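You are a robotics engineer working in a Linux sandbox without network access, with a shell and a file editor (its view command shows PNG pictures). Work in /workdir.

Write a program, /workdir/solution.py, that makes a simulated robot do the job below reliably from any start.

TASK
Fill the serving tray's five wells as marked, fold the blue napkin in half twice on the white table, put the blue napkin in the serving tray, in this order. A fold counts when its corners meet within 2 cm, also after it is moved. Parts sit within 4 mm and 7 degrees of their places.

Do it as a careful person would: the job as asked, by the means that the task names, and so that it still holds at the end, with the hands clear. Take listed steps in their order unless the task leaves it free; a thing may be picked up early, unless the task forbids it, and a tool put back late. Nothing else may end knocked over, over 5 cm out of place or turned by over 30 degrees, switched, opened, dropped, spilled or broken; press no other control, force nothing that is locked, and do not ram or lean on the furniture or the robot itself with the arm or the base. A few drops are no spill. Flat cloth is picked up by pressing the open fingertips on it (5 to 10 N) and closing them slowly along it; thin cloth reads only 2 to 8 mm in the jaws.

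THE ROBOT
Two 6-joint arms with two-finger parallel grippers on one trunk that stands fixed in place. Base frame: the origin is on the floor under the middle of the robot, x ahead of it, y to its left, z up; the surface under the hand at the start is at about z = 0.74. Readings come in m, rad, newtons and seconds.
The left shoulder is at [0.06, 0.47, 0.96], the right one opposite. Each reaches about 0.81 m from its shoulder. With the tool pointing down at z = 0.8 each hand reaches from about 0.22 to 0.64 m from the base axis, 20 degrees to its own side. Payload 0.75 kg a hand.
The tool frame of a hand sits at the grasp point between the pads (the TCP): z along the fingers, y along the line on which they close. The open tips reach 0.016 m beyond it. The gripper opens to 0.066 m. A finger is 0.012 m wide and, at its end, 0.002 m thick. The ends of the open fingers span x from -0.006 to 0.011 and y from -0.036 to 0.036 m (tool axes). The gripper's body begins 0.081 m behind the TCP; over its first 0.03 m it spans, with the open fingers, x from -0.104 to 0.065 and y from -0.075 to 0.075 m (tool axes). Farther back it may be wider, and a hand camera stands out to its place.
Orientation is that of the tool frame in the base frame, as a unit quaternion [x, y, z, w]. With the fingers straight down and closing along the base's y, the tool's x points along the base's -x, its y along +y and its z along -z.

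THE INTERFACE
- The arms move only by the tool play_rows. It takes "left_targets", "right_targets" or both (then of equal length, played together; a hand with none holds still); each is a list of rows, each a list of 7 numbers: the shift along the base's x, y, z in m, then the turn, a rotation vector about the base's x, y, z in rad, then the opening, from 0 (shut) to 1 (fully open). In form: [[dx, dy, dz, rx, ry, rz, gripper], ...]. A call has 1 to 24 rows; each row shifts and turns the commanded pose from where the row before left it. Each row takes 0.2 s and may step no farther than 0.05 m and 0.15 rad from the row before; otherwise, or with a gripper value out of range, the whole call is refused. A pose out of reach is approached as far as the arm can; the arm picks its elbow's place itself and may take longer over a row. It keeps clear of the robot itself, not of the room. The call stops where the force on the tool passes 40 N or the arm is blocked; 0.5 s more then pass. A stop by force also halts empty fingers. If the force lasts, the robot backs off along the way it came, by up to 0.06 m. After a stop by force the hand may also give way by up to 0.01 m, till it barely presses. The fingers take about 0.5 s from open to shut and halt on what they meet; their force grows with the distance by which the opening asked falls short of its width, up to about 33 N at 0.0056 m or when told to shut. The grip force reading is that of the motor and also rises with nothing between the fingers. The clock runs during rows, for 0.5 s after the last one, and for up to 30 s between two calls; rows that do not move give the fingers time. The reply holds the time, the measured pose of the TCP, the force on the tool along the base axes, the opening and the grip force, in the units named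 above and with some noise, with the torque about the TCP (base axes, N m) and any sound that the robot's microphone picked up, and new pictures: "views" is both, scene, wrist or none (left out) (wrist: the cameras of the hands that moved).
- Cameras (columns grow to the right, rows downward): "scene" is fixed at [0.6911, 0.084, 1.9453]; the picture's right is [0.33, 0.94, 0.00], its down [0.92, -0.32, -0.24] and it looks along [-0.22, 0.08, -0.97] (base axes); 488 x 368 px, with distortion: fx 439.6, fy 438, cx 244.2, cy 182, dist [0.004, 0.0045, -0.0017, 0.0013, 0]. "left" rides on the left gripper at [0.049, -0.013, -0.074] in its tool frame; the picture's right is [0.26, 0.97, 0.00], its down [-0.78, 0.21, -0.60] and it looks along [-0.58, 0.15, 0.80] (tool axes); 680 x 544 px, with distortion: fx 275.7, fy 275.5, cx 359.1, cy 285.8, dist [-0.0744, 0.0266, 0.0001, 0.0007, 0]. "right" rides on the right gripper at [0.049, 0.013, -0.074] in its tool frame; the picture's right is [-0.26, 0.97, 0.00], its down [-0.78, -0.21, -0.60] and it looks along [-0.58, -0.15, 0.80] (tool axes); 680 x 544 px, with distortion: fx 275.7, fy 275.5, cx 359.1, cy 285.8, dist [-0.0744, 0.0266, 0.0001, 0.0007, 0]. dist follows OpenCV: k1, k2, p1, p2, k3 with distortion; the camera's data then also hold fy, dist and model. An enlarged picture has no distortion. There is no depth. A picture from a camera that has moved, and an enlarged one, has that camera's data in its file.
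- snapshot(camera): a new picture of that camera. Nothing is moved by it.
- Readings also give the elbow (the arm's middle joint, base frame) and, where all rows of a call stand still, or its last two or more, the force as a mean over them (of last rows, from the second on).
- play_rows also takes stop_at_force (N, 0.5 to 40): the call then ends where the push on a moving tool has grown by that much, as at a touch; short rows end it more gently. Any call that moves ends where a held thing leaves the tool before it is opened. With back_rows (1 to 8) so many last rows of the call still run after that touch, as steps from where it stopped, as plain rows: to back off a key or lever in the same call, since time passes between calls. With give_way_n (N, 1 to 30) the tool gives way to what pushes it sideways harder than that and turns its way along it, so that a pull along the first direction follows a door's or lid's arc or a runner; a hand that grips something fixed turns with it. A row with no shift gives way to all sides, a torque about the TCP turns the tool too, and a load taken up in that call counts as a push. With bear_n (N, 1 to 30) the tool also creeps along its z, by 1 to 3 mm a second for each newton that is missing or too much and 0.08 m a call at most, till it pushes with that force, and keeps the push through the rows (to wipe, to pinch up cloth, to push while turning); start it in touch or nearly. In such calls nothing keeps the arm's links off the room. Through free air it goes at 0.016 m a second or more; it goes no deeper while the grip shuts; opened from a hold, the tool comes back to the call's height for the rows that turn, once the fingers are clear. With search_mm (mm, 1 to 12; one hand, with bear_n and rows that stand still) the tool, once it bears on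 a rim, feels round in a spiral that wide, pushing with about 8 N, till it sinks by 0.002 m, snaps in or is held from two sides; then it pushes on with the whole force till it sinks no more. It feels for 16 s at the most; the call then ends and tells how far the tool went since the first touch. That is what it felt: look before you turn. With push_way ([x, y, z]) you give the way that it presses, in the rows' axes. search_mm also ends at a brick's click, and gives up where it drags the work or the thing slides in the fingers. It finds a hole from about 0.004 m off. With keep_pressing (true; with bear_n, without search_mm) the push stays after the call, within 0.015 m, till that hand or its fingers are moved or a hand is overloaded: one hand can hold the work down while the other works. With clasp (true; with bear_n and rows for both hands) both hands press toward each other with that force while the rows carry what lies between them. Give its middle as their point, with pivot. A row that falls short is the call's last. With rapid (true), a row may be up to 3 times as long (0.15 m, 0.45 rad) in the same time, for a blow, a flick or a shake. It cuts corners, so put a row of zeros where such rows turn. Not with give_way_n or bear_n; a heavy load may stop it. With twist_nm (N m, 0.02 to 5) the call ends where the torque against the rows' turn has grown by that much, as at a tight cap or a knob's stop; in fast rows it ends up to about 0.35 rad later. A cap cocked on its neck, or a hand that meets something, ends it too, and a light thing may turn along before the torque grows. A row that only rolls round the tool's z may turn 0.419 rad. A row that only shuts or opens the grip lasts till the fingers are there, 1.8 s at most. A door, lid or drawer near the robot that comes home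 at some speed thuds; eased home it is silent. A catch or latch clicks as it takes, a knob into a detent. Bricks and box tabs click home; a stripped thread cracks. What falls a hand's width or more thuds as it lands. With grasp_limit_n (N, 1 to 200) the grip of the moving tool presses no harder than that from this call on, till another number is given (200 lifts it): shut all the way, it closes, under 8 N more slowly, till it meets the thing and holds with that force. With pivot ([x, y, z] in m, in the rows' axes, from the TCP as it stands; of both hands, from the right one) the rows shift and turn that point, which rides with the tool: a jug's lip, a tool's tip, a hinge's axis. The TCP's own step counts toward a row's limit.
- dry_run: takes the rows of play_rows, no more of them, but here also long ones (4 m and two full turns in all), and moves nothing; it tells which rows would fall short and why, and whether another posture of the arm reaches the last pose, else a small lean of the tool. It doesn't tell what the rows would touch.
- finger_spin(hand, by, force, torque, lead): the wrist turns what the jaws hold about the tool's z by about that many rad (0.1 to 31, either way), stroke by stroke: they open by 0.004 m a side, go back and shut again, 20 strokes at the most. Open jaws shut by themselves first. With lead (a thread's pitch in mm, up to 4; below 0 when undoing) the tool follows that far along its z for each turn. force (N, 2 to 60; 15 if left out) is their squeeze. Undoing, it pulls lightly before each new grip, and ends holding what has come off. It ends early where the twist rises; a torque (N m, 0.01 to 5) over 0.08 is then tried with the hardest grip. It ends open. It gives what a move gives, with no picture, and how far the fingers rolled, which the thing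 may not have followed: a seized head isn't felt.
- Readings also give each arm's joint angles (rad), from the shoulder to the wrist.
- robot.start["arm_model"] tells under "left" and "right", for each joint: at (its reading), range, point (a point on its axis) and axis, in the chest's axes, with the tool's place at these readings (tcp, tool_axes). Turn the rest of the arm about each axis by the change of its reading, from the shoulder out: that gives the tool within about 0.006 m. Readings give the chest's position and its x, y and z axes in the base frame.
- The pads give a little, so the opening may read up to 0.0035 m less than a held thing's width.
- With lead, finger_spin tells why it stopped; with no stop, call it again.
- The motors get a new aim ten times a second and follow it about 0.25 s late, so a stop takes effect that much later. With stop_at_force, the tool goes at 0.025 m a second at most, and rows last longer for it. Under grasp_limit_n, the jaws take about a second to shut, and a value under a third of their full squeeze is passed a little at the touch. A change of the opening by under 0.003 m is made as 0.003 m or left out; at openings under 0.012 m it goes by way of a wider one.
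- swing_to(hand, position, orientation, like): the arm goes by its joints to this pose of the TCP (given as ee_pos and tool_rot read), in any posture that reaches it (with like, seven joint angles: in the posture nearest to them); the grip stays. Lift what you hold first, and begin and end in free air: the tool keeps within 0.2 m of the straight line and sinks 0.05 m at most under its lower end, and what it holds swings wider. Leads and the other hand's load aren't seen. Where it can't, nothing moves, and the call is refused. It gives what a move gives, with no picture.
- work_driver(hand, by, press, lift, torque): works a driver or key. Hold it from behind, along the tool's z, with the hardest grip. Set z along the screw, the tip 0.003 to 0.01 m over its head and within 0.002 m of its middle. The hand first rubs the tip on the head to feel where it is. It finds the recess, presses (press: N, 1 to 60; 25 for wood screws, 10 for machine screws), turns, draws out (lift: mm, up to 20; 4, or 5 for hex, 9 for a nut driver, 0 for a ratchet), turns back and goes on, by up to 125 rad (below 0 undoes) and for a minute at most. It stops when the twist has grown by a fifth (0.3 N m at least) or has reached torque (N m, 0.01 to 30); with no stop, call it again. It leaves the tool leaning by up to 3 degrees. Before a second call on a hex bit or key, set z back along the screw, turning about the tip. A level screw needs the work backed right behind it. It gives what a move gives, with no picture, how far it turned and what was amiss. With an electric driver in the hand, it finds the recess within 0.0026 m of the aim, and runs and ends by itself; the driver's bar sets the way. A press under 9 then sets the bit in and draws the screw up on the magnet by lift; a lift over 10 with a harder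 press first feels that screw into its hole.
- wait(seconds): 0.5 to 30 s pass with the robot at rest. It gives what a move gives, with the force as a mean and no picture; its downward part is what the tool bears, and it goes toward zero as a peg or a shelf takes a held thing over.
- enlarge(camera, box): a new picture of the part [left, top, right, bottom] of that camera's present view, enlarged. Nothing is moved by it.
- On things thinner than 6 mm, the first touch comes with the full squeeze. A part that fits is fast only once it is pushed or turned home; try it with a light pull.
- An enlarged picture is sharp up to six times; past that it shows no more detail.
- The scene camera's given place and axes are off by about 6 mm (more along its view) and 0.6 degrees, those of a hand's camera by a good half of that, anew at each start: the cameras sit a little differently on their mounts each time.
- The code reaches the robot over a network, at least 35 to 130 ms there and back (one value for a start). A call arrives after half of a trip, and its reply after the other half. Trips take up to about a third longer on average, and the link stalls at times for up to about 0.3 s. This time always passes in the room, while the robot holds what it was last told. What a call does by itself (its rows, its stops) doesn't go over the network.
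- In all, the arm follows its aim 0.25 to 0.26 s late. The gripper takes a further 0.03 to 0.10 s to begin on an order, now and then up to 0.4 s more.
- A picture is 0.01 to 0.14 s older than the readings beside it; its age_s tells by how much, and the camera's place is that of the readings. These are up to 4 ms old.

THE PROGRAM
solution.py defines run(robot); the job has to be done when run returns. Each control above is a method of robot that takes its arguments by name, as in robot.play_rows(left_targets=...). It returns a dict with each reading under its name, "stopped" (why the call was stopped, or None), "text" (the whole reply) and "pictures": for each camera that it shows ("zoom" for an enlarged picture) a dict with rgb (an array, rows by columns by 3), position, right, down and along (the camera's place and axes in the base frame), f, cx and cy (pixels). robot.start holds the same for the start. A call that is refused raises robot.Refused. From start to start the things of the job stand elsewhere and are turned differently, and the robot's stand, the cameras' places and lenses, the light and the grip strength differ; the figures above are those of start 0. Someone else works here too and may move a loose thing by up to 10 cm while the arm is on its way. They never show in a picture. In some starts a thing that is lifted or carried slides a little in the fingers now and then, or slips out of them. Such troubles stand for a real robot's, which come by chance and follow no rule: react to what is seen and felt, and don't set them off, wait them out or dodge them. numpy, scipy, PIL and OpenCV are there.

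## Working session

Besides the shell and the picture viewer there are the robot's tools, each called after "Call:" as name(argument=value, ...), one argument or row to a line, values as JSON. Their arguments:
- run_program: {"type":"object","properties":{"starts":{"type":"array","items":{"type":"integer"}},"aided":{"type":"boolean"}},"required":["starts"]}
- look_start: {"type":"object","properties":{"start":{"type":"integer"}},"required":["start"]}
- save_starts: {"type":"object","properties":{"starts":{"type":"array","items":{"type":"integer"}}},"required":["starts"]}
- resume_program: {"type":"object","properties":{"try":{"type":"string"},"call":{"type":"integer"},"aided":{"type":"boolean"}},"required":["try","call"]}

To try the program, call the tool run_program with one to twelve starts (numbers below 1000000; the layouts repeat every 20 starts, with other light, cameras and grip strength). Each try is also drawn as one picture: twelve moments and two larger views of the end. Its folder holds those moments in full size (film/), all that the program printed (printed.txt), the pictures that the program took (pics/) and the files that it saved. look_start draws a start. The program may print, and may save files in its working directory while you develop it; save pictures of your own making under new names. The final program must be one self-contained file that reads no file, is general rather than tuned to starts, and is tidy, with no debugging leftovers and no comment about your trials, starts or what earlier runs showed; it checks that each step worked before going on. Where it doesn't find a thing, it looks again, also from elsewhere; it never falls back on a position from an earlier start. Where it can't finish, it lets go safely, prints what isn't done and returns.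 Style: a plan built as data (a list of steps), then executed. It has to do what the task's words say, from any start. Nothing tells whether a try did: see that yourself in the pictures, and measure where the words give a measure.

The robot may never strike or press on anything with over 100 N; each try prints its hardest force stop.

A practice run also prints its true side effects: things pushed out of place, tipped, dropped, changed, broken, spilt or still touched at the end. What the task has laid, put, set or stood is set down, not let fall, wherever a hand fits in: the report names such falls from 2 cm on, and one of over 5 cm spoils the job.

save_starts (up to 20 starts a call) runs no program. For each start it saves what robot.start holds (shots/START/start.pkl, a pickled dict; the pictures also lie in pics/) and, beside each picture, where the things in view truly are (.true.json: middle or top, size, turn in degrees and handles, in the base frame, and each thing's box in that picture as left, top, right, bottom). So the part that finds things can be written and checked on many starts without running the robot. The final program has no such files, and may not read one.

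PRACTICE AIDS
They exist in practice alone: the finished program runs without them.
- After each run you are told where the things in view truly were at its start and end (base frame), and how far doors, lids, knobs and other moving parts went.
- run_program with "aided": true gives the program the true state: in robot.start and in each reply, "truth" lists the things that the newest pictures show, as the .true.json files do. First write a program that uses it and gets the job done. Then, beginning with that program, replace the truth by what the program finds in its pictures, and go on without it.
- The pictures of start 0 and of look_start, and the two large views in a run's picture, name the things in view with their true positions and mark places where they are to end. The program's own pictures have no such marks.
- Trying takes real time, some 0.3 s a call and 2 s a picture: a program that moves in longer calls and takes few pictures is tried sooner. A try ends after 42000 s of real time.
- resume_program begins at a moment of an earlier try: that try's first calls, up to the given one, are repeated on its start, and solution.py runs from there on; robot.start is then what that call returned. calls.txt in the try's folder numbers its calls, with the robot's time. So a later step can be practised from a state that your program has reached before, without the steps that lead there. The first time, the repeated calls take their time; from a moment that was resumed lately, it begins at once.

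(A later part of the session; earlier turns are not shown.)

```bash
cd /workdir; cat src/a_geom.py; cat src/c_cloth_see.py
```

```text
"""Fills the serving tray's wells, folds the napkin twice and lays it in the tray."""
import re
from collections import namedtuple
from contextlib import suppress

import cv2
import numpy as np
from scipy import ndimage
from scipy.interpolate import CubicHermiteSpline
from scipy.optimize import least_squares
from scipy.spatial.transform import Rotation

HANDS = ("left", "right")
X, Y, UP = np.eye(3)
TABLE_Z = 0.74


# ---------------------------------------------------------------- geometry

def turn(vector):
    return Rotation.from_rotvec(vector).as_matrix()


def turn_vector(matrix):
    return Rotation.from_matrix(matrix[:3, :3]).as_rotvec()


def pose(position=(0, 0, 0), axes=None):
    result = np.eye(4)
    result[:3, 3] = position
    if axes is not None:
        result[:3, :3] = axes[:3, :3]
    return result


def inverse(frame):
    return pose(-frame[:3, :3].T @ frame[:3, 3], frame[:3, :3].T)


def apply(frame, points):
    return np.asarray(points, float) @ frame[:3, :3].T + frame[:3, 3]


def nudged(frame, step, pivot=None):
    """The frame shifted by step[:3] and turned by step[3:] about the pivot (default: its origin)."""
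    pivot = frame[:3, 3] if pivot is None else pivot
    rotation = turn(step[3:6])
    return pose(pivot + step[:3] + rotation @ (frame[:3, 3] - pivot), rotation @ frame[:3, :3])


def gap(frame, other):
    """The step that takes the frame to the other one."""
    return np.r_[other[:3, 3] - frame[:3, 3], turn_vector(other[:3, :3] @ frame[:3, :3].T)]


def unit(vectors):
    return vectors / (np.linalg.norm(vectors, axis=-1, keepdims=True) + 1e-12)


def heading(vector):
    return np.arctan2(vector[1], vector[0])


def level(angle):
    return np.array([np.cos(angle), np.sin(angle), 0.0])


def wrap(angle):
    return (angle + np.pi) % (2 * np.pi) - np.pi


def pointing_down(yaw, lean=0.0):
    """Tool axes with the hand camera facing along yaw and the fingers leaning that way."""
    return turn(UP * yaw) @ turn([0, -lean, 0]) @ np.diag([-1.0, 1.0, -1.0])


def grid(*axes):
    return np.stack(np.meshgrid(*axes, indexing="ij"), -1).reshape(-1, len(axes))


# ---------------------------------------------------------------- pictures

class View:
    """A picture together with its lens and the place of its camera."""

    def __init__(self, picture):
        self.rgb = np.asarray(picture["rgb"], np.float32)
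        self.size = np.array(self.rgb.shape[1::-1])
        axes = np.stack([picture["right"], picture["down"], picture["along"]], 1)
        self.camera = pose(picture["position"], Rotation.from_matrix(axes).as_matrix())
        self.focal = np.array([picture["f"], picture.get("fy", picture["f"])])
        self.middle = np.array([picture["cx"], picture["cy"]])
        self.dist = np.array(picture.get("dist", np.zeros(5)), float)
        self.hidden = np.zeros(self.rgb.shape[:2], np.uint8)
        self.whites = np.percentile(self.rgb[::4, ::4], 95, axis=(0, 1))
        self.white = self.whites[1]
        self._blurred = {}

    def project(self, points, camera=None):
        local = apply(inverse(self.camera if camera is None else camera), points)
        return self.pixels(local)

    def pixels(self, local):
        depth = np.maximum(local[..., 2], 0.3 * np.linalg.norm(local, axis=-1))
        x, y = local[..., 0] / depth, local[..., 1] / depth
        k1, k2, p1, p2, k3 = self.dist
        r = x * x + y * y
        gain = 1 + r * (k1 + r * (k2 + r * k3))
        bent = np.stack([x * gain + 2 * p1 * x * y + p2 * (r + 2 * x * x),
                         y * gain + p1 * (r + 2 * y * y) + 2 * p2 * x * y], -1)
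        return bent * self.focal + self.middle

    def on_plane(self, pixels, height, camera=None):
        camera = self.camera if camera is None else camera
        flat = (np.asarray(pixels, float).reshape(-1, 1, 2) - self.middle) / self.focal
        flat = cv2.undistortPoints(flat, np.eye(3), self.dist).reshape(-1, 2)
        rays = np.c_[flat, np.ones(len(flat))] @ camera[:3, :3].T
        return camera[:3, 3] + rays * ((height - camera[2, 3]) / rays[:, 2:])

    def sees(self, pixels, margin=3):
        inside = ((pixels > margin) & (pixels < self.size - 1 - margin)).all(-1)
        index = np.clip(pixels, 0, self.size - 1).astype(int)
        return inside & (self.hidden[index[..., 1], index[..., 0]] == 0)

    def colour(self, pixels, blur=0.7):
        if blur not in self._blurred:
            self._blurred[blur] = cv2.GaussianBlur(self.rgb, (0, 0), blur)
        return sample(self._blurred[blur], pixels)


def sample(image, pixels):
    """The image's values at these pixel positions, interpolated."""
    flat = np.asarray(pixels, np.float32).reshape(-1, 2)
    padded = np.pad(flat, ((0, -len(flat) % 1024 or 1024 * (len(flat) == 0)), (0, 0))).reshape(-1, 1024, 2)
    values = cv2.remap(image, padded, None, cv2.INTER_LINEAR, borderMode=cv2.BORDER_REPLICATE)
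    return values.reshape(-1, *image.shape[2:])[:len(flat)].reshape(*np.shape(pixels)[:-1], *image.shape[2:])


class Edges:
    """Points on a thing's edges, each with its direction and its look.

    A look is the change of log colour from the edge's left to its right, then the least brightness of its lighter
    side as a share of the picture's white.
    """

    def __init__(self, points=(), tangents=(), looks=()):
        self.points, self.tangents = np.reshape(points, (-1, 3)), np.reshape(tangents, (-1, 3))
        self.looks = np.reshape(looks, (-1, 4))

    def __len__(self):
        return len(self.points)

    def __add__(self, other):
        return Edges(np.r_[self.points, other.points], np.r_[self.tangents, other.tangents],
                     np.r_[self.looks, other.looks])

    def __getitem__(self, index):
        return Edges(self.points[index], self.tangents[index], self.looks[index])

    def moved(self, frame):
        return Edges(apply(frame, self.points), self.tangents @ frame[:3, :3].T, self.looks)

    @staticmethod
    def line(start, end, look, count):
        start, end = np.array(start, float), np.array(end, float)
        shares = (np.arange(count)[:, None] + 1) / (count + 1)
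        return Edges(start + shares * (end - start), [unit(end - start)] * count, [look] * count)

    @staticmethod
    def circle(middle, radius, look, count):
        angles = np.arange(count) * 2 * np.pi / count
        radial = np.stack([np.cos(angles), np.sin(angles), 0 * angles], 1)
        return Edges(middle + radius * radial, np.cross(UP, radial), [look] * count)

    def in_picture(self, view, camera):
        """Pixel positions, and the unit normals that point to each edge's right."""
        pixels = view.project(self.points, camera)
        along = unit(view.project(self.points + 1e-4 * self.tangents, camera) - pixels)
        return pixels, np.stack([-along[:, 1], along[:, 0]], 1)


def likeness(view, left, right, looks):
    """Near 1 where the colours left and right of an edge have the expected look, 0 or less where they don't."""
    seen, expected = np.log((right + 8) / (left + 8)), looks[..., :3]
    dot = np.einsum("...i,...i", seen, expected)
    power = (expected ** 2).sum(-1)
    astray = np.maximum(np.einsum("...i,...i", seen, seen) - dot ** 2 / power, 0) / power
    score = np.clip(dot / power, -0.3, 1.0) - 1.5 * np.minimum(np.sqrt(astray), 0.4) * (dot > 0)
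    light = np.maximum(left[..., 1], right[..., 1]) >= looks[..., 3] * view.white
    return np.where(light, score, np.minimum(score, 0))


def locate_edges(view, edges, camera, radius):
    """Where each edge lies in the picture, sought along its normal; also which were in view and which were found."""
    pixels, normals = edges.in_picture(view, camera)
    offsets = np.arange(-radius - 2, radius + 2.01, 0.5)
    colours = view.colour(pixels[:, None] + normals[:, None] * offsets[:, None])
    score = likeness(view, colours[:, :-8], colours[:, 8:], edges.looks[:, None])
    slope = np.maximum(((colours[:, 6:-2] - colours[:, 2:-6]) * unit(edges.looks[:, None, :3])).sum(-1), 0)
    offsets = offsets[4:-4]
    merit = np.maximum(score, 0) * np.sqrt(slope) * np.exp(-0.5 * (offsets / (radius + 1)) ** 2)
    best = merit.argmax(1)
    near = slope * (abs(offsets - offsets[best][:, None]) <= 2)
    weights = np.maximum(near - 0.6 * near.max(1, keepdims=True), 0) + 1e-9 * (offsets == offsets[best][:, None])
    shift = (weights * offsets).sum(1) / weights.sum(1)
    visible = view.sees(pixels + 3 * normals) & view.sees(pixels - 3 * normals)
    found = visible & (score[np.arange(len(best)), best] > 0.25) & (abs(shift) < radius - 0.25)
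    return pixels + normals * shift[:, None], normals, visible, found


class Fit:
    """Parameters refined till a model's edges lie on those of a picture.

    edges_at(parameters) gives the edges and camera_at(parameters) the camera's pose among them. The parameters are
    scaled so that each is expected to be about 1 or less, and are held toward zero by that much.
    """

    def __init__(self, view, edges_at, camera_at, guess, radii=(8, 5, 3, 3)):
        x = np.array(guess, float)
        for radius in radii:
            targets, normals, visible, found = locate_edges(view, edges_at(x), camera_at(x), radius)

            def misfit(y):
                return ((view.project(edges_at(y).points, camera_at(y)) - targets) * normals).sum(1)[found]

            errors = misfit(x)
            slopes = np.stack([(misfit(x + 1e-3 * row) - errors) * 1e3 for row in np.eye(len(x))], 1)
            for _ in range(4):
                weights = 1 / (1 + (errors / (0.25 * radius)) ** 2) / 1.5 ** 2
                normal = slopes.T @ (slopes * weights[:, None]) + np.eye(len(x))
                x -= np.linalg.solve(normal, slopes.T @ (weights * errors) + x)
                errors = misfit(x)
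        self.x, self.covariance = x, np.linalg.inv(normal)
        self.count = int((abs(errors) < 1.2).sum())
        self.share = self.count / max(visible.sum(), 1)


def best_camera(view, edges, camera, pivot, steps, width):
    """Of the camera's poses after these steps about the pivot, the one under which the edges match best."""
    edges = edges[view.sees(view.project(edges.points, camera), -20)]
    if len(edges) < 10:
        return camera
    edges = edges[::len(edges) // 200 + 1]
    _, normals = edges.in_picture(view, camera)
    scores = []
    for chunk in np.array_split(steps, len(steps) // 400 + 1):
        turns = Rotation.from_rotvec(chunk[:, 3:]).as_matrix()
        places = pivot + chunk[:, :3] + turns @ (camera[:3, 3] - pivot)
        pixels = view.pixels((edges.points - places[:, None]) @ (turns @ camera[:3, :3]))
        left, right = (view.colour(pixels + side * width * normals, width / 2) for side in (-1, 1))
        scores.append((likeness(view, left, right, edges.looks) * view.sees(pixels)).sum(1))
    return nudged(camera, steps[np.concatenate(scores).argmax()], pivot)


# ---------------------------------------------------------------- seeing the napkin

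CHECK_LOOK = (0.85, 0.52, 0.17, 0.25)
CHECK_PITCH, STRIPE, CHECKS = 0.0603, 0.0133, 6
HALF_SIDE = CHECKS * CHECK_PITCH / 2
WORK_AREA = ((0.16, -0.42), (0.86, 0.62))


class Map:
    """A picture redrawn as seen from straight above, on a level plane; rows run along x and columns along y."""

    def __init__(self, view, low, high, height, cell=0.001):
        self.low, self.cell, self.height = np.array(low[:2], float), cell, height
        axes = [np.arange(a, b, cell) for a, b in zip(low[:2], high[:2])]
        self.points = grid(*axes, [height]).reshape(len(axes[0]), len(axes[1]), 3)
        pixels = view.project(self.points)
        self.seen = view.sees(pixels, 0)
        self.rgb = view.colour(pixels, 0.5) * self.seen[..., None]
        bright = self.rgb[self.seen] if self.seen.any() else np.ones((1, 3))
        self.white = np.median(bright[bright.min(1) >= np.percentile(bright.min(1), 85)], 0)
        self.shade = self.rgb / np.maximum(self.white, 1)

    def place(self, columns_rows):
        cells = np.asarray(columns_rows, float).reshape(-1, 2)[:, ::-1]
        return np.c_[self.low + cells * self.cell, np.full(len(cells), self.height)]

    def cells(self, points):
        return ((np.asarray(points)[..., :2] - self.low) / self.cell)[..., ::-1]

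    def blueness(self):
        red, _, blue = np.moveaxis(self.shade, -1, 0)
        return (blue - red) / (blue + red + 0.1)


def check_edges(plan):
    """The outlines of the napkin's dark squares."""
    dark = plan.blueness() > 0.27
    red = cv2.GaussianBlur(plan.shade[..., 0], (0, 0), 0.8)
    slope = np.stack(np.gradient(cv2.GaussianBlur(red, (0, 0), 1.2))[::-1], -1)
    edges = Edges()
    for outline in cv2.findContours(dark.astype(np.uint8), cv2.RETR_LIST, cv2.CHAIN_APPROX_NONE)[0]:
        if cv2.contourArea(outline) * plan.cell ** 2 < 4e-4:
            continue
        cells = outline[::8, 0].astype(np.float32)
        outward = unit(sample(slope, cells))
        offsets = np.arange(-4, 4.1, 0.25)
        rise = np.maximum(np.gradient(sample(red, cells[:, None] + outward[:, None] * offsets[:, None]), axis=1), 0)
        weights = np.maximum(rise - 0.5 * rise.max(1, keepdims=True), 0) + 1e-9
        cells = cells + outward * ((weights * offsets).sum(1) / weights.sum(1))[:, None]
        across = np.c_[outward[:, ::-1], np.zeros(len(cells))]
        edges += Edges(plan.place(cells), np.cross(UP, across), [CHECK_LOOK] * len(cells))[rise.sum(1) > 0.2]
    return edges


def flat(point, yaw):
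    """A frame on the table."""
    return pose([point[0], point[1], TABLE_Z], turn(UP * yaw))


def on_table(points):
    return points * [1, 1, 0] + UP * TABLE_Z


def rigid_fit(points, places):
    """The level shift and turn that take the points closest to the places."""
    a, b = points - points.mean(0), places - places.mean(0)
    rotation = turn(UP * np.arctan2(np.cross(a, b)[:, 2].sum(), (a * b)[:, :2].sum()))
    return pose(places.mean(0) - rotation @ points.mean(0), rotation)


class Cloth:
    """What a picture shows of the napkin: its outline, the middles of its whole dark squares, and their edges."""

    def __init__(self, view, height, area):
        self.plan = plan = Map(view, *area, height)
        self.blue = blue = cv2.GaussianBlur(plan.blueness(), (0, 0), 1.0) * (plan.shade[..., 2] > 0.3)
        squares = cv2.morphologyEx((blue > 0.27).astype(np.uint8), cv2.MORPH_OPEN, np.ones((5, 5)))
        near_squares = cv2.dilate(squares, np.ones((45, 45)))
        cloth = cv2.morphologyEx((blue > 0.045) * near_squares, cv2.MORPH_CLOSE, np.ones((5, 5)))
        labels, count = ndimage.label(cv2.morphologyEx(cloth, cv2.MORPH_OPEN, np.ones((3, 3))))
        darks = ndimage.sum(blue > 0.27, labels, np.arange(count + 1))
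        if darks[1:].max(initial=0) * plan.cell ** 2 < 0.003:
            raise Trouble("the napkin is not in sight")
        mask = ndimage.binary_fill_holes(labels == 1 + darks[1:].argmax())
        contours, _ = cv2.findContours(mask.astype(np.uint8), cv2.RETR_EXTERNAL, cv2.CHAIN_APPROX_NONE)
        self.outline = plan.place(contours[0])
        self.edges = check_edges(plan)
        red = cv2.GaussianBlur(plan.shade[..., 0], (0, 0), 0.8)
        dark = mask & (red < (np.median(red[mask & (blue > 0.27)]) + np.median(red[mask & (blue < 0.2)])) / 2)
        dark = cv2.morphologyEx(dark.astype(np.uint8), cv2.MORPH_OPEN, np.ones((7, 7)))
        _, _, stats, middles = cv2.connectedComponentsWithStats(dark)
        sizes = stats[:, cv2.CC_STAT_AREA] * (plan.cell / (CHECK_PITCH - STRIPE)) ** 2
        self.squares = plan.place(middles[(sizes > 0.8) & (sizes < 1.25)])

    def box(self):
        """The frame of the smallest rectangle round the outline, turned by 45 degrees at most, and its sides."""
        corners = cv2.boxPoints(cv2.minAreaRect(self.outline[:, :2].astype(np.float32)))
        frame = flat(corners.mean(0), wrap(4 * heading(corners[1] - corners[0])) / 4)
        return frame, np.ptp(apply(inverse(frame), self.outline), axis=0)[:2]

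    def border(self, point, outward, width=0.015):
        """The outline's outermost place on the line through the point."""
        offsets = self.outline - point
        reach = offsets[abs(offsets @ np.cross(UP, outward)) < width] @ outward
        if not len(reach):
            raise Trouble("the napkin's border is hidden")
        return point + outward * np.median(reach[reach > reach.max() - 0.006])

    def blueness_at(self, points):
        return sample(self.blue, self.plan.cells(points))

    def lightness_at(self, points):
        return sample(self.plan.shade, self.plan.cells(points)).min(-1)


class Weave:
    """The napkin's own shape, taken while it lies open: where its threads run, in a frame at its middle.

    Once it is folded, the frame is that of the layer which was last seen on top.
    """

    def __init__(self):
        self.frame, self.threads, self.squares, self.weights = np.eye(4), None, None, None

    def learn(self, cloth):
        frame, _ = cloth.box()
        if len(cloth.squares) < 30:
            raise Trouble("the napkin is not seen lying open")
        local = apply(inverse(frame), cloth.squares)[:, :2]
        index = np.round((local - (local.min(0) + local.max(0)) / 2) / CHECK_PITCH - 0.5) + 0.5
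        self.threads = np.c_[index * CHECK_PITCH, np.zeros(len(index))]
        for axis, way in enumerate(np.eye(3)[:2]):
            beyond = [cloth.squares[index[:, axis] * side > 2] + side * CHECK_PITCH / 2 * frame[:3, axis]
                      for side in (-1, 1)]
            low, high = (np.median(cloth.blueness_at(points)) for points in beyond)
            self.threads += np.sign(low - high) * STRIPE / 2 * way
        self.frame = rigid_fit(self.threads, cloth.squares)
        self.squares = apply(inverse(self.frame), cloth.squares)
        nearness = self.nearness(self.threads)
        self.weights = np.linalg.solve(nearness + 0.01 * np.eye(len(nearness)), self.squares - self.threads)

    def nearness(self, threads):
        distances = np.linalg.norm(np.reshape(threads, (-1, 1, 3)) - self.threads, axis=2)
        return np.exp(-0.5 * (distances / 0.08) ** 2)

    def at(self, along, across):
        """Where the point lies that is that far from the middle, counted along the threads."""
        threads = np.stack(np.broadcast_arrays(along, across, 0.0), -1)
        return on_table(apply(self.frame, threads + (self.nearness(threads) @ self.weights).reshape(threads.shape)))

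    def follow(self, cloth, guess, uppermost):
        """Finds the frame of the part that is uppermost (a test on thread places), from a guess."""
        own = self.squares[uppermost(self.threads)]
        for reach in (0.029, 0.015, 0.006):
            distances = np.linalg.norm(apply(guess, own)[:, None] - cloth.squares, axis=2)
            matched = distances.min(1, initial=1) < reach
            if matched.sum() < max(2, len(own) / 2):
                raise Trouble("the napkin's top layer does not lie flat")
            guess = rigid_fit(own[matched], cloth.squares[distances.argmin(1)[matched]])
        self.frame = guess


def see_napkin(body, height):
    """The napkin in an enlarged scene picture, taken to lie at this height over the table."""
    outline = Cloth(body.scene_view(), TABLE_Z + height, WORK_AREA).outline[:, :2]
    middle, half = (outline.min(0) + outline.max(0)) / 2, np.maximum(np.ptp(outline, axis=0) / 2 + 0.04, 0.2)
    view = body.scene_view(grid(*np.transpose([middle - half, middle + half]), [TABLE_Z]))
    return Cloth(view, TABLE_Z + height, (middle - half - 0.05, middle + half + 0.05))
```

```bash
cd /workdir; cat src/b_arm.py
```

```text
# ---------------------------------------------------------------- the arms

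FULL_OPENING, THINNEST_HOLD = 0.066, 0.0009
TIP = np.array([0.0035, 0.0, 0.016])
FINGER_OUTLINE = np.array([[0.01593, 0.01748, -0.02], [0.00856, 0.0005, 0.01757],
                           [-0.00134, 0.00007, 0.01647], [-0.02433, 0.00638, -0.048]])
FINGER_LOOK = (1.0, 0.9, 0.9, 0.0)
MOVING_JOINTS = [0, 1, 3, 4, 5, 6]
LONGEST_SPAN = 0.586


class Trouble(Exception):
    """A step did not work out."""


def finger_outlines(width):
    return [(FINGER_OUTLINE + [0, width / 2, 0]) * [1, side, 1] for side in (-1, 1)]


def finger_edges(width):
    edges = Edges()
    for outline in finger_outlines(width):
        for index, count in enumerate((14, 5, 20)):
            ends = outline[index:index + 2]
            edges += Edges.line(*(ends if outline[0, 1] > 0 else ends[::-1]), FINGER_LOOK, count)
    return edges


class Arm:
    """One arm: its kinematics, and what the pictures have shown of how its tool truly lies.

    The error of the readings is put down to offsets of the six joints, of the tool on the wrist, and of the whole arm
    in the scene camera's frame. Each fitted hand picture refines these offsets.
    """

    SPREAD = np.r_[0.012, 0.012, 0.015, 0.03, 0.025, 0.04, [0.001] * 3, 0.004, 0.004, 0.01, 0.015, 0.015, 0.002, 0.012]
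    UNEXPLAINED = np.r_[[0.001] * 3, [0.003] * 3]

    def __init__(self, name, start):
        self.name, self.hand = name, 1 if name == "right" else -1
        model = start["arm_model"][name]
        chest = pose(start["chest position"], np.array(start["chest axes"]).T)
        self.joint_points = apply(chest, np.array(model["point"])[MOVING_JOINTS])
        self.joint_axes = unit(np.array(model["axis"])[MOVING_JOINTS] @ chest[:3, :3].T)
        self.rest_angles = np.array(model["at"])[MOVING_JOINTS]
        self.limits = np.array(model["range"])[MOVING_JOINTS]
        self.rest_tool = chest @ pose(model["tcp"], Rotation.from_matrix(np.array(model["tool_axes"]).T).as_matrix())
        self.shoulder = self.joint_points[1]
        self.wrist = apply(inverse(self.rest_tool), self.joint_points[4])
        self.offsets = np.zeros(len(self.SPREAD))
        self.covariance = np.diag(self.SPREAD ** 2)
        self.extra = np.zeros(6)
        self.read(start)
        self.senses = np.zeros(6)
        self.restart(nudged(self.reading, 0.85 * self.lead(self.angles)))
        self.opening = min(self.width, FULL_OPENING)
        self.mount = inverse(self.reading) @ View(start["pictures"][name]).camera
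        self.mount_share = 0.5

    def read(self, reply):
        name = self.name
        self.reading = pose(reply[name + "_ee_pos"], Rotation.from_quat(reply[name + "_tool_rot"]).as_matrix())
        self.angles = np.array(reply[name + "_joint angles"])[MOVING_JOINTS]
        self.width = reply[name + "_width"]
        self.force = np.array(reply.get(name + "_mean force", reply[name + "_contact_force"]))  #D

    def restart(self, command):
        """Takes note that the robot holds this command and has come to rest."""
        self.command, self.aim, self.trim = command, self.reading, np.zeros(6)

    def correct(self):
        """Takes what the arm has fallen short of its aim as something to make up for in the next short moves."""
        self.trim, self.aim = self.trim + gap(self.reading, self.aim), self.reading

    def lead(self, angles):
        """How far the command has to be ahead of the reading to make up for weight and for the joints' friction."""
        tool, slopes = self.kinematics(angles)
        lever = -slopes[2] - np.cross(slopes[3:].T, tool[:3, :3] @ self.wrist)[:, 2]
        sag = [0, 3.02 * lever[1] - 0.23, 0.98 * lever[2] + 0.21, 0, 0.04 - 2.24 * slopes[2, 4], 0]
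        slack = np.array([0.25, 0.03 + 1.46 * lever[1], 0.47, 0.12, 0.08, 0.32])
        return slopes @ np.radians(0.9 * slack * self.senses - sag)

    def rows(self, plan, plain):
        """The rows of play_rows for a list of readings with their openings, and the command after each of them.

        Plain rows keep the lead as it is. A row that moves the fingers gets a small shift, or it would wait for them.
        """
        rows, commands, aim, angles, opening = [], [self.command], self.aim, self.angles_for(self.aim), self.opening
        for reading, width in plan:
            if plain:
                command = nudged(reading, gap(self.aim, self.command))
            else:
                before, angles = angles, self.angles_for(reading)
                self.senses = np.clip(self.senses + wrap(angles - before) / 0.001, -1, 1)
                self.trim *= np.exp(-np.linalg.norm(gap(aim, reading)[:3]) / 0.1)
                command = nudged(reading, self.lead(angles) + self.trim)
            step = gap(commands[-1], command)
            if len(plan) > 2 and width != opening and np.linalg.norm(step[:2]) < 0.00095:
                step[:2] += unit(reading[:2, 0]) * np.copysign(0.001, step[:2] @ reading[:2, 0])
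            step /= max(1.0, np.linalg.norm(step[:3]) / 0.0495, np.linalg.norm(step[3:]) / 0.148)
            rows.append([*step.tolist(), float(np.clip(width / FULL_OPENING, 0, 1))])
            commands.append(nudged(commands[-1], step))
            aim, opening = reading, width
        return rows, commands[1:]

    def kinematics(self, angles):
        """The tool's pose at these joint angles, and how it moves with each of them."""
        frame, axes, points = np.eye(4), [], []
        for axis, point, change in zip(self.joint_axes, self.joint_points, angles - self.rest_angles):
            axes.append(frame[:3, :3] @ axis)
            points.append(apply(frame, point))
            rotation = cv2.Rodrigues(axis * change)[0]
            frame = frame @ pose(point - rotation @ point, rotation)
        tool = frame @ self.rest_tool
        return tool, np.r_[np.cross(axes, tool[:3, 3] - points).T, np.transpose(axes)]

    def angles_for(self, tool, wrist=None):
        """The joint angles that give this pose, with the elbow up and the wrist bent down (1), up (-1) or as it is."""
        reach = apply(tool, self.wrist) - self.shoulder
        rest_reach = self.joint_points[4] - self.shoulder
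        swing = wrap(heading(reach) - heading(rest_reach)) * self.joint_axes[0, 2]
        angles = np.r_[self.rest_angles[0] + swing, 0.3, 1.6, 0.0, 1.2, 0.0]
        angles[5] = turn_vector(tool[:3, :3] @ self.kinematics(angles)[0][:3, :3].T) @ self.kinematics(angles)[1][3:, 5]
        for _ in range(14):
            reached, slopes = self.kinematics(angles)
            step = np.linalg.solve(slopes.T @ slopes + 1e-5 * np.eye(6), slopes.T @ gap(reached, tool))
            angles = angles + step / max(1.0, 2.5 * abs(step).max())
            if abs(step).max() < 2e-4:
                break
        if angles[4] * (wrist or self.angles[4]) < 0:
            angles[3:] = angles[3:] * [1, -1, 1] + [np.pi, 0, np.pi]
        return np.r_[angles[:3], wrap(angles[3:])]

    def bring(self, angles, joints, point, target):
        """Changes these three of the angles till the point, given in the tool's frame, is at the target."""
        for _ in range(5):
            tool, slopes = self.kinematics(angles)
            moves = slopes[:3, joints] + np.cross(slopes[3:, joints].T, tool[:3, :3] @ point).T
            missing = target - apply(tool, point)
            angles[joints] += np.linalg.solve(moves.T @ moves + 1e-5 * np.eye(3), moves.T @ missing)
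        return self.kinematics(angles)[0]

    def wrist_way(self, angles, wrist_angles, tips):
        """Readings that take the fingertips through these points while the wrist turns evenly to these angles."""
        angles, way = angles.copy(), []
        for tip, wrist in zip(tips, np.linspace(angles[3:], wrist_angles, len(tips) + 1)[1:]):
            angles[3:] = wrist
            way.append(self.bring(angles, [0, 1, 2], TIP, tip))
        return way

    def way_between(self, start, end, step):
        """Poses on the straight way from after start up to end; a wide turn goes round as the wrist allows."""
        way, angles = [start], [self.angles_for(tool) for tool in (start, end)]
        stages = int(abs(angles[1][5] - angles[0][5]) // 1.8) * 2
        for share in np.arange(1, stages) / max(stages, 1):
            turned = self.kinematics(angles[0] + share * (angles[1] - angles[0]))[0]
            way += straight(way[-1], pose(between(start, end, share)[:3, 3], turned), step)
        return way[1:] + straight(way[-1], end, step)

    def route(self, tools, step):
        """Readings that lead through these true poses."""
        way = [self.aim]
        for tool in tools:
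            way += self.way_between(way[-1], self.reading_for(tool), step)
        return way[1:]

    def span(self, tool):
        """How far the arm is stretched; a wrist below the shoulder counts for more, as the shoulder nears its stop."""
        reach = apply(tool, self.wrist) - self.shoulder - self.shift
        return np.linalg.norm(reach) + 0.28 * max(0.0, -reach[2])

    @property
    def shift(self):
        """Where the base's origin lies by the scene camera's reckoning."""
        return self.offsets[12:15]

    def bearing(self, point):
        return heading(point - self.shoulder)

    def reaches(self, tool, spare=0.0):
        if self.span(tool) > LONGEST_SPAN - spare:
            return False
        angles = self.angles_for(self.reading_for(tool))
        return bool((angles > self.limits[:, 0] + 0.12).all() and (angles < self.limits[:, 1] - 0.12).all())

    def leaning(self, tool, axis=None, spare=0.0):
        """This pose, leant about the fingertips (and about the axis, if given) just enough to be in reach."""
        tip = apply(tool, TIP)
        axis = np.cross(UP, level(self.bearing(tip))) if axis is None else axis
        options = [nudged(tool, np.r_[0, 0, 0, axis * angle * way], tip)
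                   for angle in np.arange(0, 1.0, 0.01) for way in (1, -1)]
        fitting = [option for option in options if self.span(option) <= LONGEST_SPAN - spare]
        return fitting[0] if fitting else min(options, key=self.span)

    def effects(self, reading, angles):
        """How each of the offsets shifts and turns the tool."""
        axes = np.kron(np.eye(2), reading[:3, :3])
        about_up = np.r_[np.cross(UP, reading[:3, 3] - [0.5, 0.1, 0]), UP]
        return np.c_[self.kinematics(angles)[1], axes, np.eye(6)[:, :3], about_up]

    @property
    def tool(self):
        """Where the tool truly is."""
        return nudged(self.reading, self.effects(self.reading, self.angles) @ self.offsets + self.extra)

    @property
    def aim_tool(self):
        """Where the tool would truly be, had it reached its aim."""
        return nudged(self.tool, gap(self.reading, self.aim))

    def reading_for(self, tool, wrist=None):
        """The reading at which the tool truly has this pose."""
        error = self.effects(tool, self.angles_for(tool, wrist)) @ self.offsets + self.extra
        return nudged(tool, -error)

    def find_mount(self, view):
        """Finds where the hand camera sits on the tool from the outline of the fingers."""
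        edges = finger_edges(self.width)
        across, along = np.arange(-0.010, 0.0101, 0.0014), np.arange(-0.018, 0.0181, 0.003)
        shifts = grid(across, across, along) @ self.mount[:3, :3].T
        rough = best_camera(view, edges, self.mount, np.zeros(3), np.c_[shifts, 0 * shifts], 4)
        spread = np.r_[[0.006] * 3, [0.005] * 3]
        fit = Fit(view, lambda x: edges, lambda x: nudged(self.mount, x * spread), gap(self.mount, rough) / spread)
        if fit.share > self.mount_share and fit.count > 40:
            self.mount, self.mount_share = nudged(self.mount, fit.x * spread), fit.share

    def view(self, picture):
        """A hand picture with the camera's true pose as far as known, and the fingers marked as hiding the rest."""
        view = View(picture)
        if self.mount_share < 0.75 and self.width > 0.06:
            self.find_mount(view)
        view.camera = self.tool @ self.mount
        for back, tip, far_tip, root in finger_outlines(self.width):
            outline = np.r_[np.linspace(tip + 1.8 * (back - tip), tip, 8),
                            np.linspace(far_tip, far_tip + 1.3 * (root - far_tip), 8)]
            pixels = view.project(outline, self.mount)
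            border = view.size[0] * (tip[1] > 0)
            rest = [[pixels[-1, 0], 2 * view.size[1]], [border, 2 * view.size[1]], [border, pixels[0, 1]]]
            cv2.fillPoly(view.hidden, [np.r_[pixels, rest].astype(np.int32)], 1)
        view.hidden = cv2.dilate(view.hidden, np.ones((5, 5)))
        return view

    def widen_doubt(self, share):
        """Trusts the offsets less, so that the next picture is searched more widely and counts for more."""
        self.covariance = self.covariance + np.diag((share * self.SPREAD) ** 2)

    def take_bearings(self, view, edges_from, loose=0.0):
        """Refines the offsets from known edges in a hand picture; edges_from(eye) gives those seen from there.

        The thing with these edges may have slid by about the distance loose. Returns how it has moved, or None if
        the edges are not found.
        """
        effects = self.effects(self.reading, self.angles)
        root = np.linalg.cholesky(self.covariance)
        expected = effects @ self.offsets
        tool = nudged(self.reading, expected)
        slides = loose * np.eye(6)[:, [0, 1, 5]] * [1, 1, 3]
        steps = np.c_[effects @ root, np.diag(self.UNEXPLAINED), slides]
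        camera, guess = tool @ self.mount, np.zeros(steps.shape[1])
        edges = edges_from(camera[:3, 3])
        doubt = np.linalg.norm(steps, axis=1)
        rough = camera
        if doubt[3:].max() > 0.02 or doubt[:3].max() > 0.006:
            shifts, turns = np.arange(-0.036, 0.0361, 0.006), np.arange(-0.12, 0.121, 0.03)
            rough = best_camera(view, edges, camera, tool[:3, 3], grid(shifts, shifts, [0], [0], [0], turns), 5)
        if doubt[3:].max() > 0.012 or doubt[:3].max() > 0.003:
            shifts, turns = np.array([-0.005, 0, 0.005]), np.arange(-0.03, 0.031, 0.015)
            rough = best_camera(view, edges, rough, tool[:3, 3], grid(shifts, shifts, shifts, turns, turns, turns), 3)
            guess = np.linalg.pinv(steps) @ gap(tool, rough @ inverse(self.mount))
        fit = Fit(view, lambda x: edges, lambda x: nudged(self.reading, expected + steps @ x) @ self.mount, guess)
        note("bearings", self.name, fit.count, round(fit.share, 2), round(np.linalg.norm(fit.x), 1), 1e3 * (steps @ fit.x), 1e3 * fit.x[-3:] * loose)
        if fit.count < 25 or fit.share < (0.3 if np.linalg.norm(fit.x) < 2 else 0.55) or np.linalg.norm(fit.x) > 6:
            return None
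        size = len(self.offsets)
        self.offsets = self.offsets + root @ fit.x[:size]
        self.covariance = root @ fit.covariance[:size, :size] @ root.T
        self.widen_doubt(0.01)
        self.extra = self.UNEXPLAINED * fit.x[size:size + 6]
        view.camera = self.tool @ self.mount
        return nudged(np.eye(4), -slides @ fit.x[-3:], self.tool[:3, 3])


def between(start, end, share):
    return nudged(start, share * gap(start, end))


def straight(start, end, step):
    """Poses from after start up to end, no farther apart than step."""
    way = gap(start, end)
    count = int(max(1, np.ceil(np.linalg.norm(way[:3]) / step), np.ceil(np.linalg.norm(way[3:]) / 0.14)))
    return [nudged(start, way * (index + 1) / count) for index in range(count)]


def raised(tool, height):
    return pose(tool[:3, 3] + UP * height, tool)


def tip_at(point, axes):
    """The tool pose that puts the middle between the fingertips at this point."""
    return pose(point - axes[:3, :3] @ TIP, axes)


class Body:
    """The robot: moves its arms to true poses and takes its pictures."""

    def __init__(self, robot):
        self.robot = robot
        self.arms = {name: Arm(name, robot.start) for name in HANDS}
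        self.left, self.right = self.arms["left"], self.arms["right"]
        self.overview = View(robot.start["pictures"]["scene"])
        self.scene_shift = np.zeros(3)
        self.pictures = {}
        for arm in self.arms.values():
            arm.view(robot.start["pictures"][arm.name])

    def play(self, ways, openings=None, **options):
        """Plays a list of readings for each arm, a row each; returns why the arms stopped early, if they did.

        An arm's opening is one number, reached gradually, or a list with one for each row. Where an arm falls a
        little short of a row, the remaining rows are played all the same.
        """
        count = max(len(way) for way in ways.values())
        plans = {}
        for arm, way in ways.items():
            opening = (openings or {}).get(arm, arm.opening)
            widths = opening if np.ndim(opening) else np.linspace(arm.opening, opening, count + 1)[1:]
            plans[arm] = list(zip(way + way[-1:] * (count - len(way)), widths))
        done = 0
        while done < count:
            last = min(done + 24, count)
            parts = {arm: arm.rows(plan[done:last], "bear_n" in options) for arm, plan in plans.items()}
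            reply = self.robot.play_rows(**{arm.name + "_targets": rows for arm, (rows, _) in parts.items()},
                                         **{key: options[key] for key in options if last == count or key != "views"})
            short = re.search(r"out of reach.*?row (\d+)", reply["text"])
            played = int(short.group(1)) if short else last - done
            done += played
            self.pictures = reply["pictures"]
            for arm in self.arms.values():
                arm.read(reply)
            for arm, plan in plans.items():
                (arm.aim, arm.opening), arm.command = plan[done - 1], parts[arm][1][played - 1]
            trace(self, reply, plans)
            astray = max(np.linalg.norm(gap(arm.reading, arm.aim)[:3]) for arm in plans)
            for arm in plans:
                if reply["stopped"] or "bear_n" in options or f"{arm.name} hand out of" in reply["text"]:
                    arm.restart(arm.reading)
            if reply["stopped"]:
                return reply["stopped"]
            if short and astray > 0.04:
                raise Trouble("a pose is out of the arm's reach")
        return None

    def move(self, goals, openings=None, step=0.04, rest=0, **options):
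        """Moves each arm through its true pose or list of them; the arms start together."""
        ways = {arm: arm.route(goal if isinstance(goal, list) else [goal], step) for arm, goal in goals.items()}
        return self.play({arm: way + way[-1:] * rest for arm, way in ways.items()}, openings, **options)

    def glide(self, arm, tools, step, **options):
        """Moves through true poses near the straight wrist, in more rows where the joints have to turn fast."""
        coarse = [arm.aim] + arm.route(tools, step)
        changes = abs(np.diff([arm.angles_for(tool) for tool in coarse], axis=0)).max(1)
        way = [between(start, end, share) for start, end, change in zip(coarse, coarse[1:], changes)
               for share in np.linspace(0, 1, int(min(5, change // 0.22 + 1)) + 1)[1:]]
        stopped = self.play({arm: way + way[-1:]}, **options)
        arm.correct()
        return stopped

    def swing(self, arm, reading, wrist):
        """Goes by the joints to a reading, with the wrist bent down (1) or up (-1); by stages if that is refused."""
        start, end = arm.angles, arm.angles_for(reading, wrist)
        try:
            if start[4] < -0.6 and V.pop("stages", 0): raise self.robot.Refused("test")  #D
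            self.swing_joints(arm, end)
        except self.robot.Refused:
            for angles in np.linspace(start, end, 4)[1:]:
                self.swing_joints(arm, angles)
        if arm.angles[4] * wrist < 0:
            raise Trouble("the wrist did not turn over")

    def swing_joints(self, arm, angles):
        arm.senses = np.clip(arm.senses + (angles - arm.angles) / 0.001, -1, 1)
        reading = arm.kinematics(angles)[0]
        command = nudged(reading, arm.lead(angles))
        reply = self.robot.swing_to(hand=arm.name, position=command[:3, 3].tolist(),
                                    orientation=Rotation.from_matrix(command[:3, :3]).as_quat().tolist(),
                                    like=np.insert(angles, 2, 0.0).tolist())
        self.pictures = {}
        arm.read(reply)
        arm.aim = reading
        trace(self, reply, [arm])
        arm.restart(arm.reading if reply["stopped"] else command)
        if reply["stopped"]:
            raise Trouble(f"an arm was stopped on its way ({reply['stopped']})")

    def grip(self, openings, rows=1, **options):
        return self.play({arm: [arm.aim] * rows for arm in openings}, openings, **options)

    def travel(self, goals, openings=None, **options):
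        """Moves through free air and notes how far each arm fell short."""
        stopped = self.move(goals, openings, rest=1, **options)
        if stopped:
            raise Trouble(f"an arm was stopped on its way ({stopped})")
        for arm in goals:
            arm.correct()

    def ease(self, arm, point, target, step=0.006, **options):
        """Brings a point of the tool's frame to a target near by, with the shoulder's lift and the wrist alone.

        The tool tilts a little, but no stiff joint has to turn back against its friction.
        """
        angles, start, shift = arm.angles_for(arm.aim), apply(arm.aim, point), target - apply(arm.aim_tool, point)
        shares = np.linspace(0, 1, int(np.linalg.norm(shift) / step) + 2)[1:]
        way = [arm.bring(angles, [1, 3, 4], point, start + share * shift) for share in shares]
        stopped = self.play({arm: way + way[-1:]}, **options)
        arm.correct()
        return stopped

    def hand_view(self, arm):
        """What the hand camera shows now."""
        if arm.name not in self.pictures:
            self.pictures.update(self.robot.snapshot(camera=arm.name)["pictures"])
        return arm.view(self.pictures[arm.name])

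    def scene_view(self, points=None):
        """A new picture from the scene camera, enlarged round the points if there are any."""
        if points is None:
            view = View(self.robot.snapshot(camera="scene")["pictures"]["scene"])
        else:
            pixels = self.overview.project(points)
            low = np.clip(pixels.min(0), 0, self.overview.size - 20)
            high = np.clip(pixels.max(0), low + 20, self.overview.size)
            view = View(self.robot.enlarge(camera="scene", box=[int(v) for v in (*low, *high)])["pictures"]["zoom"])
        view.camera[:3, 3] += self.scene_shift
        return view
```

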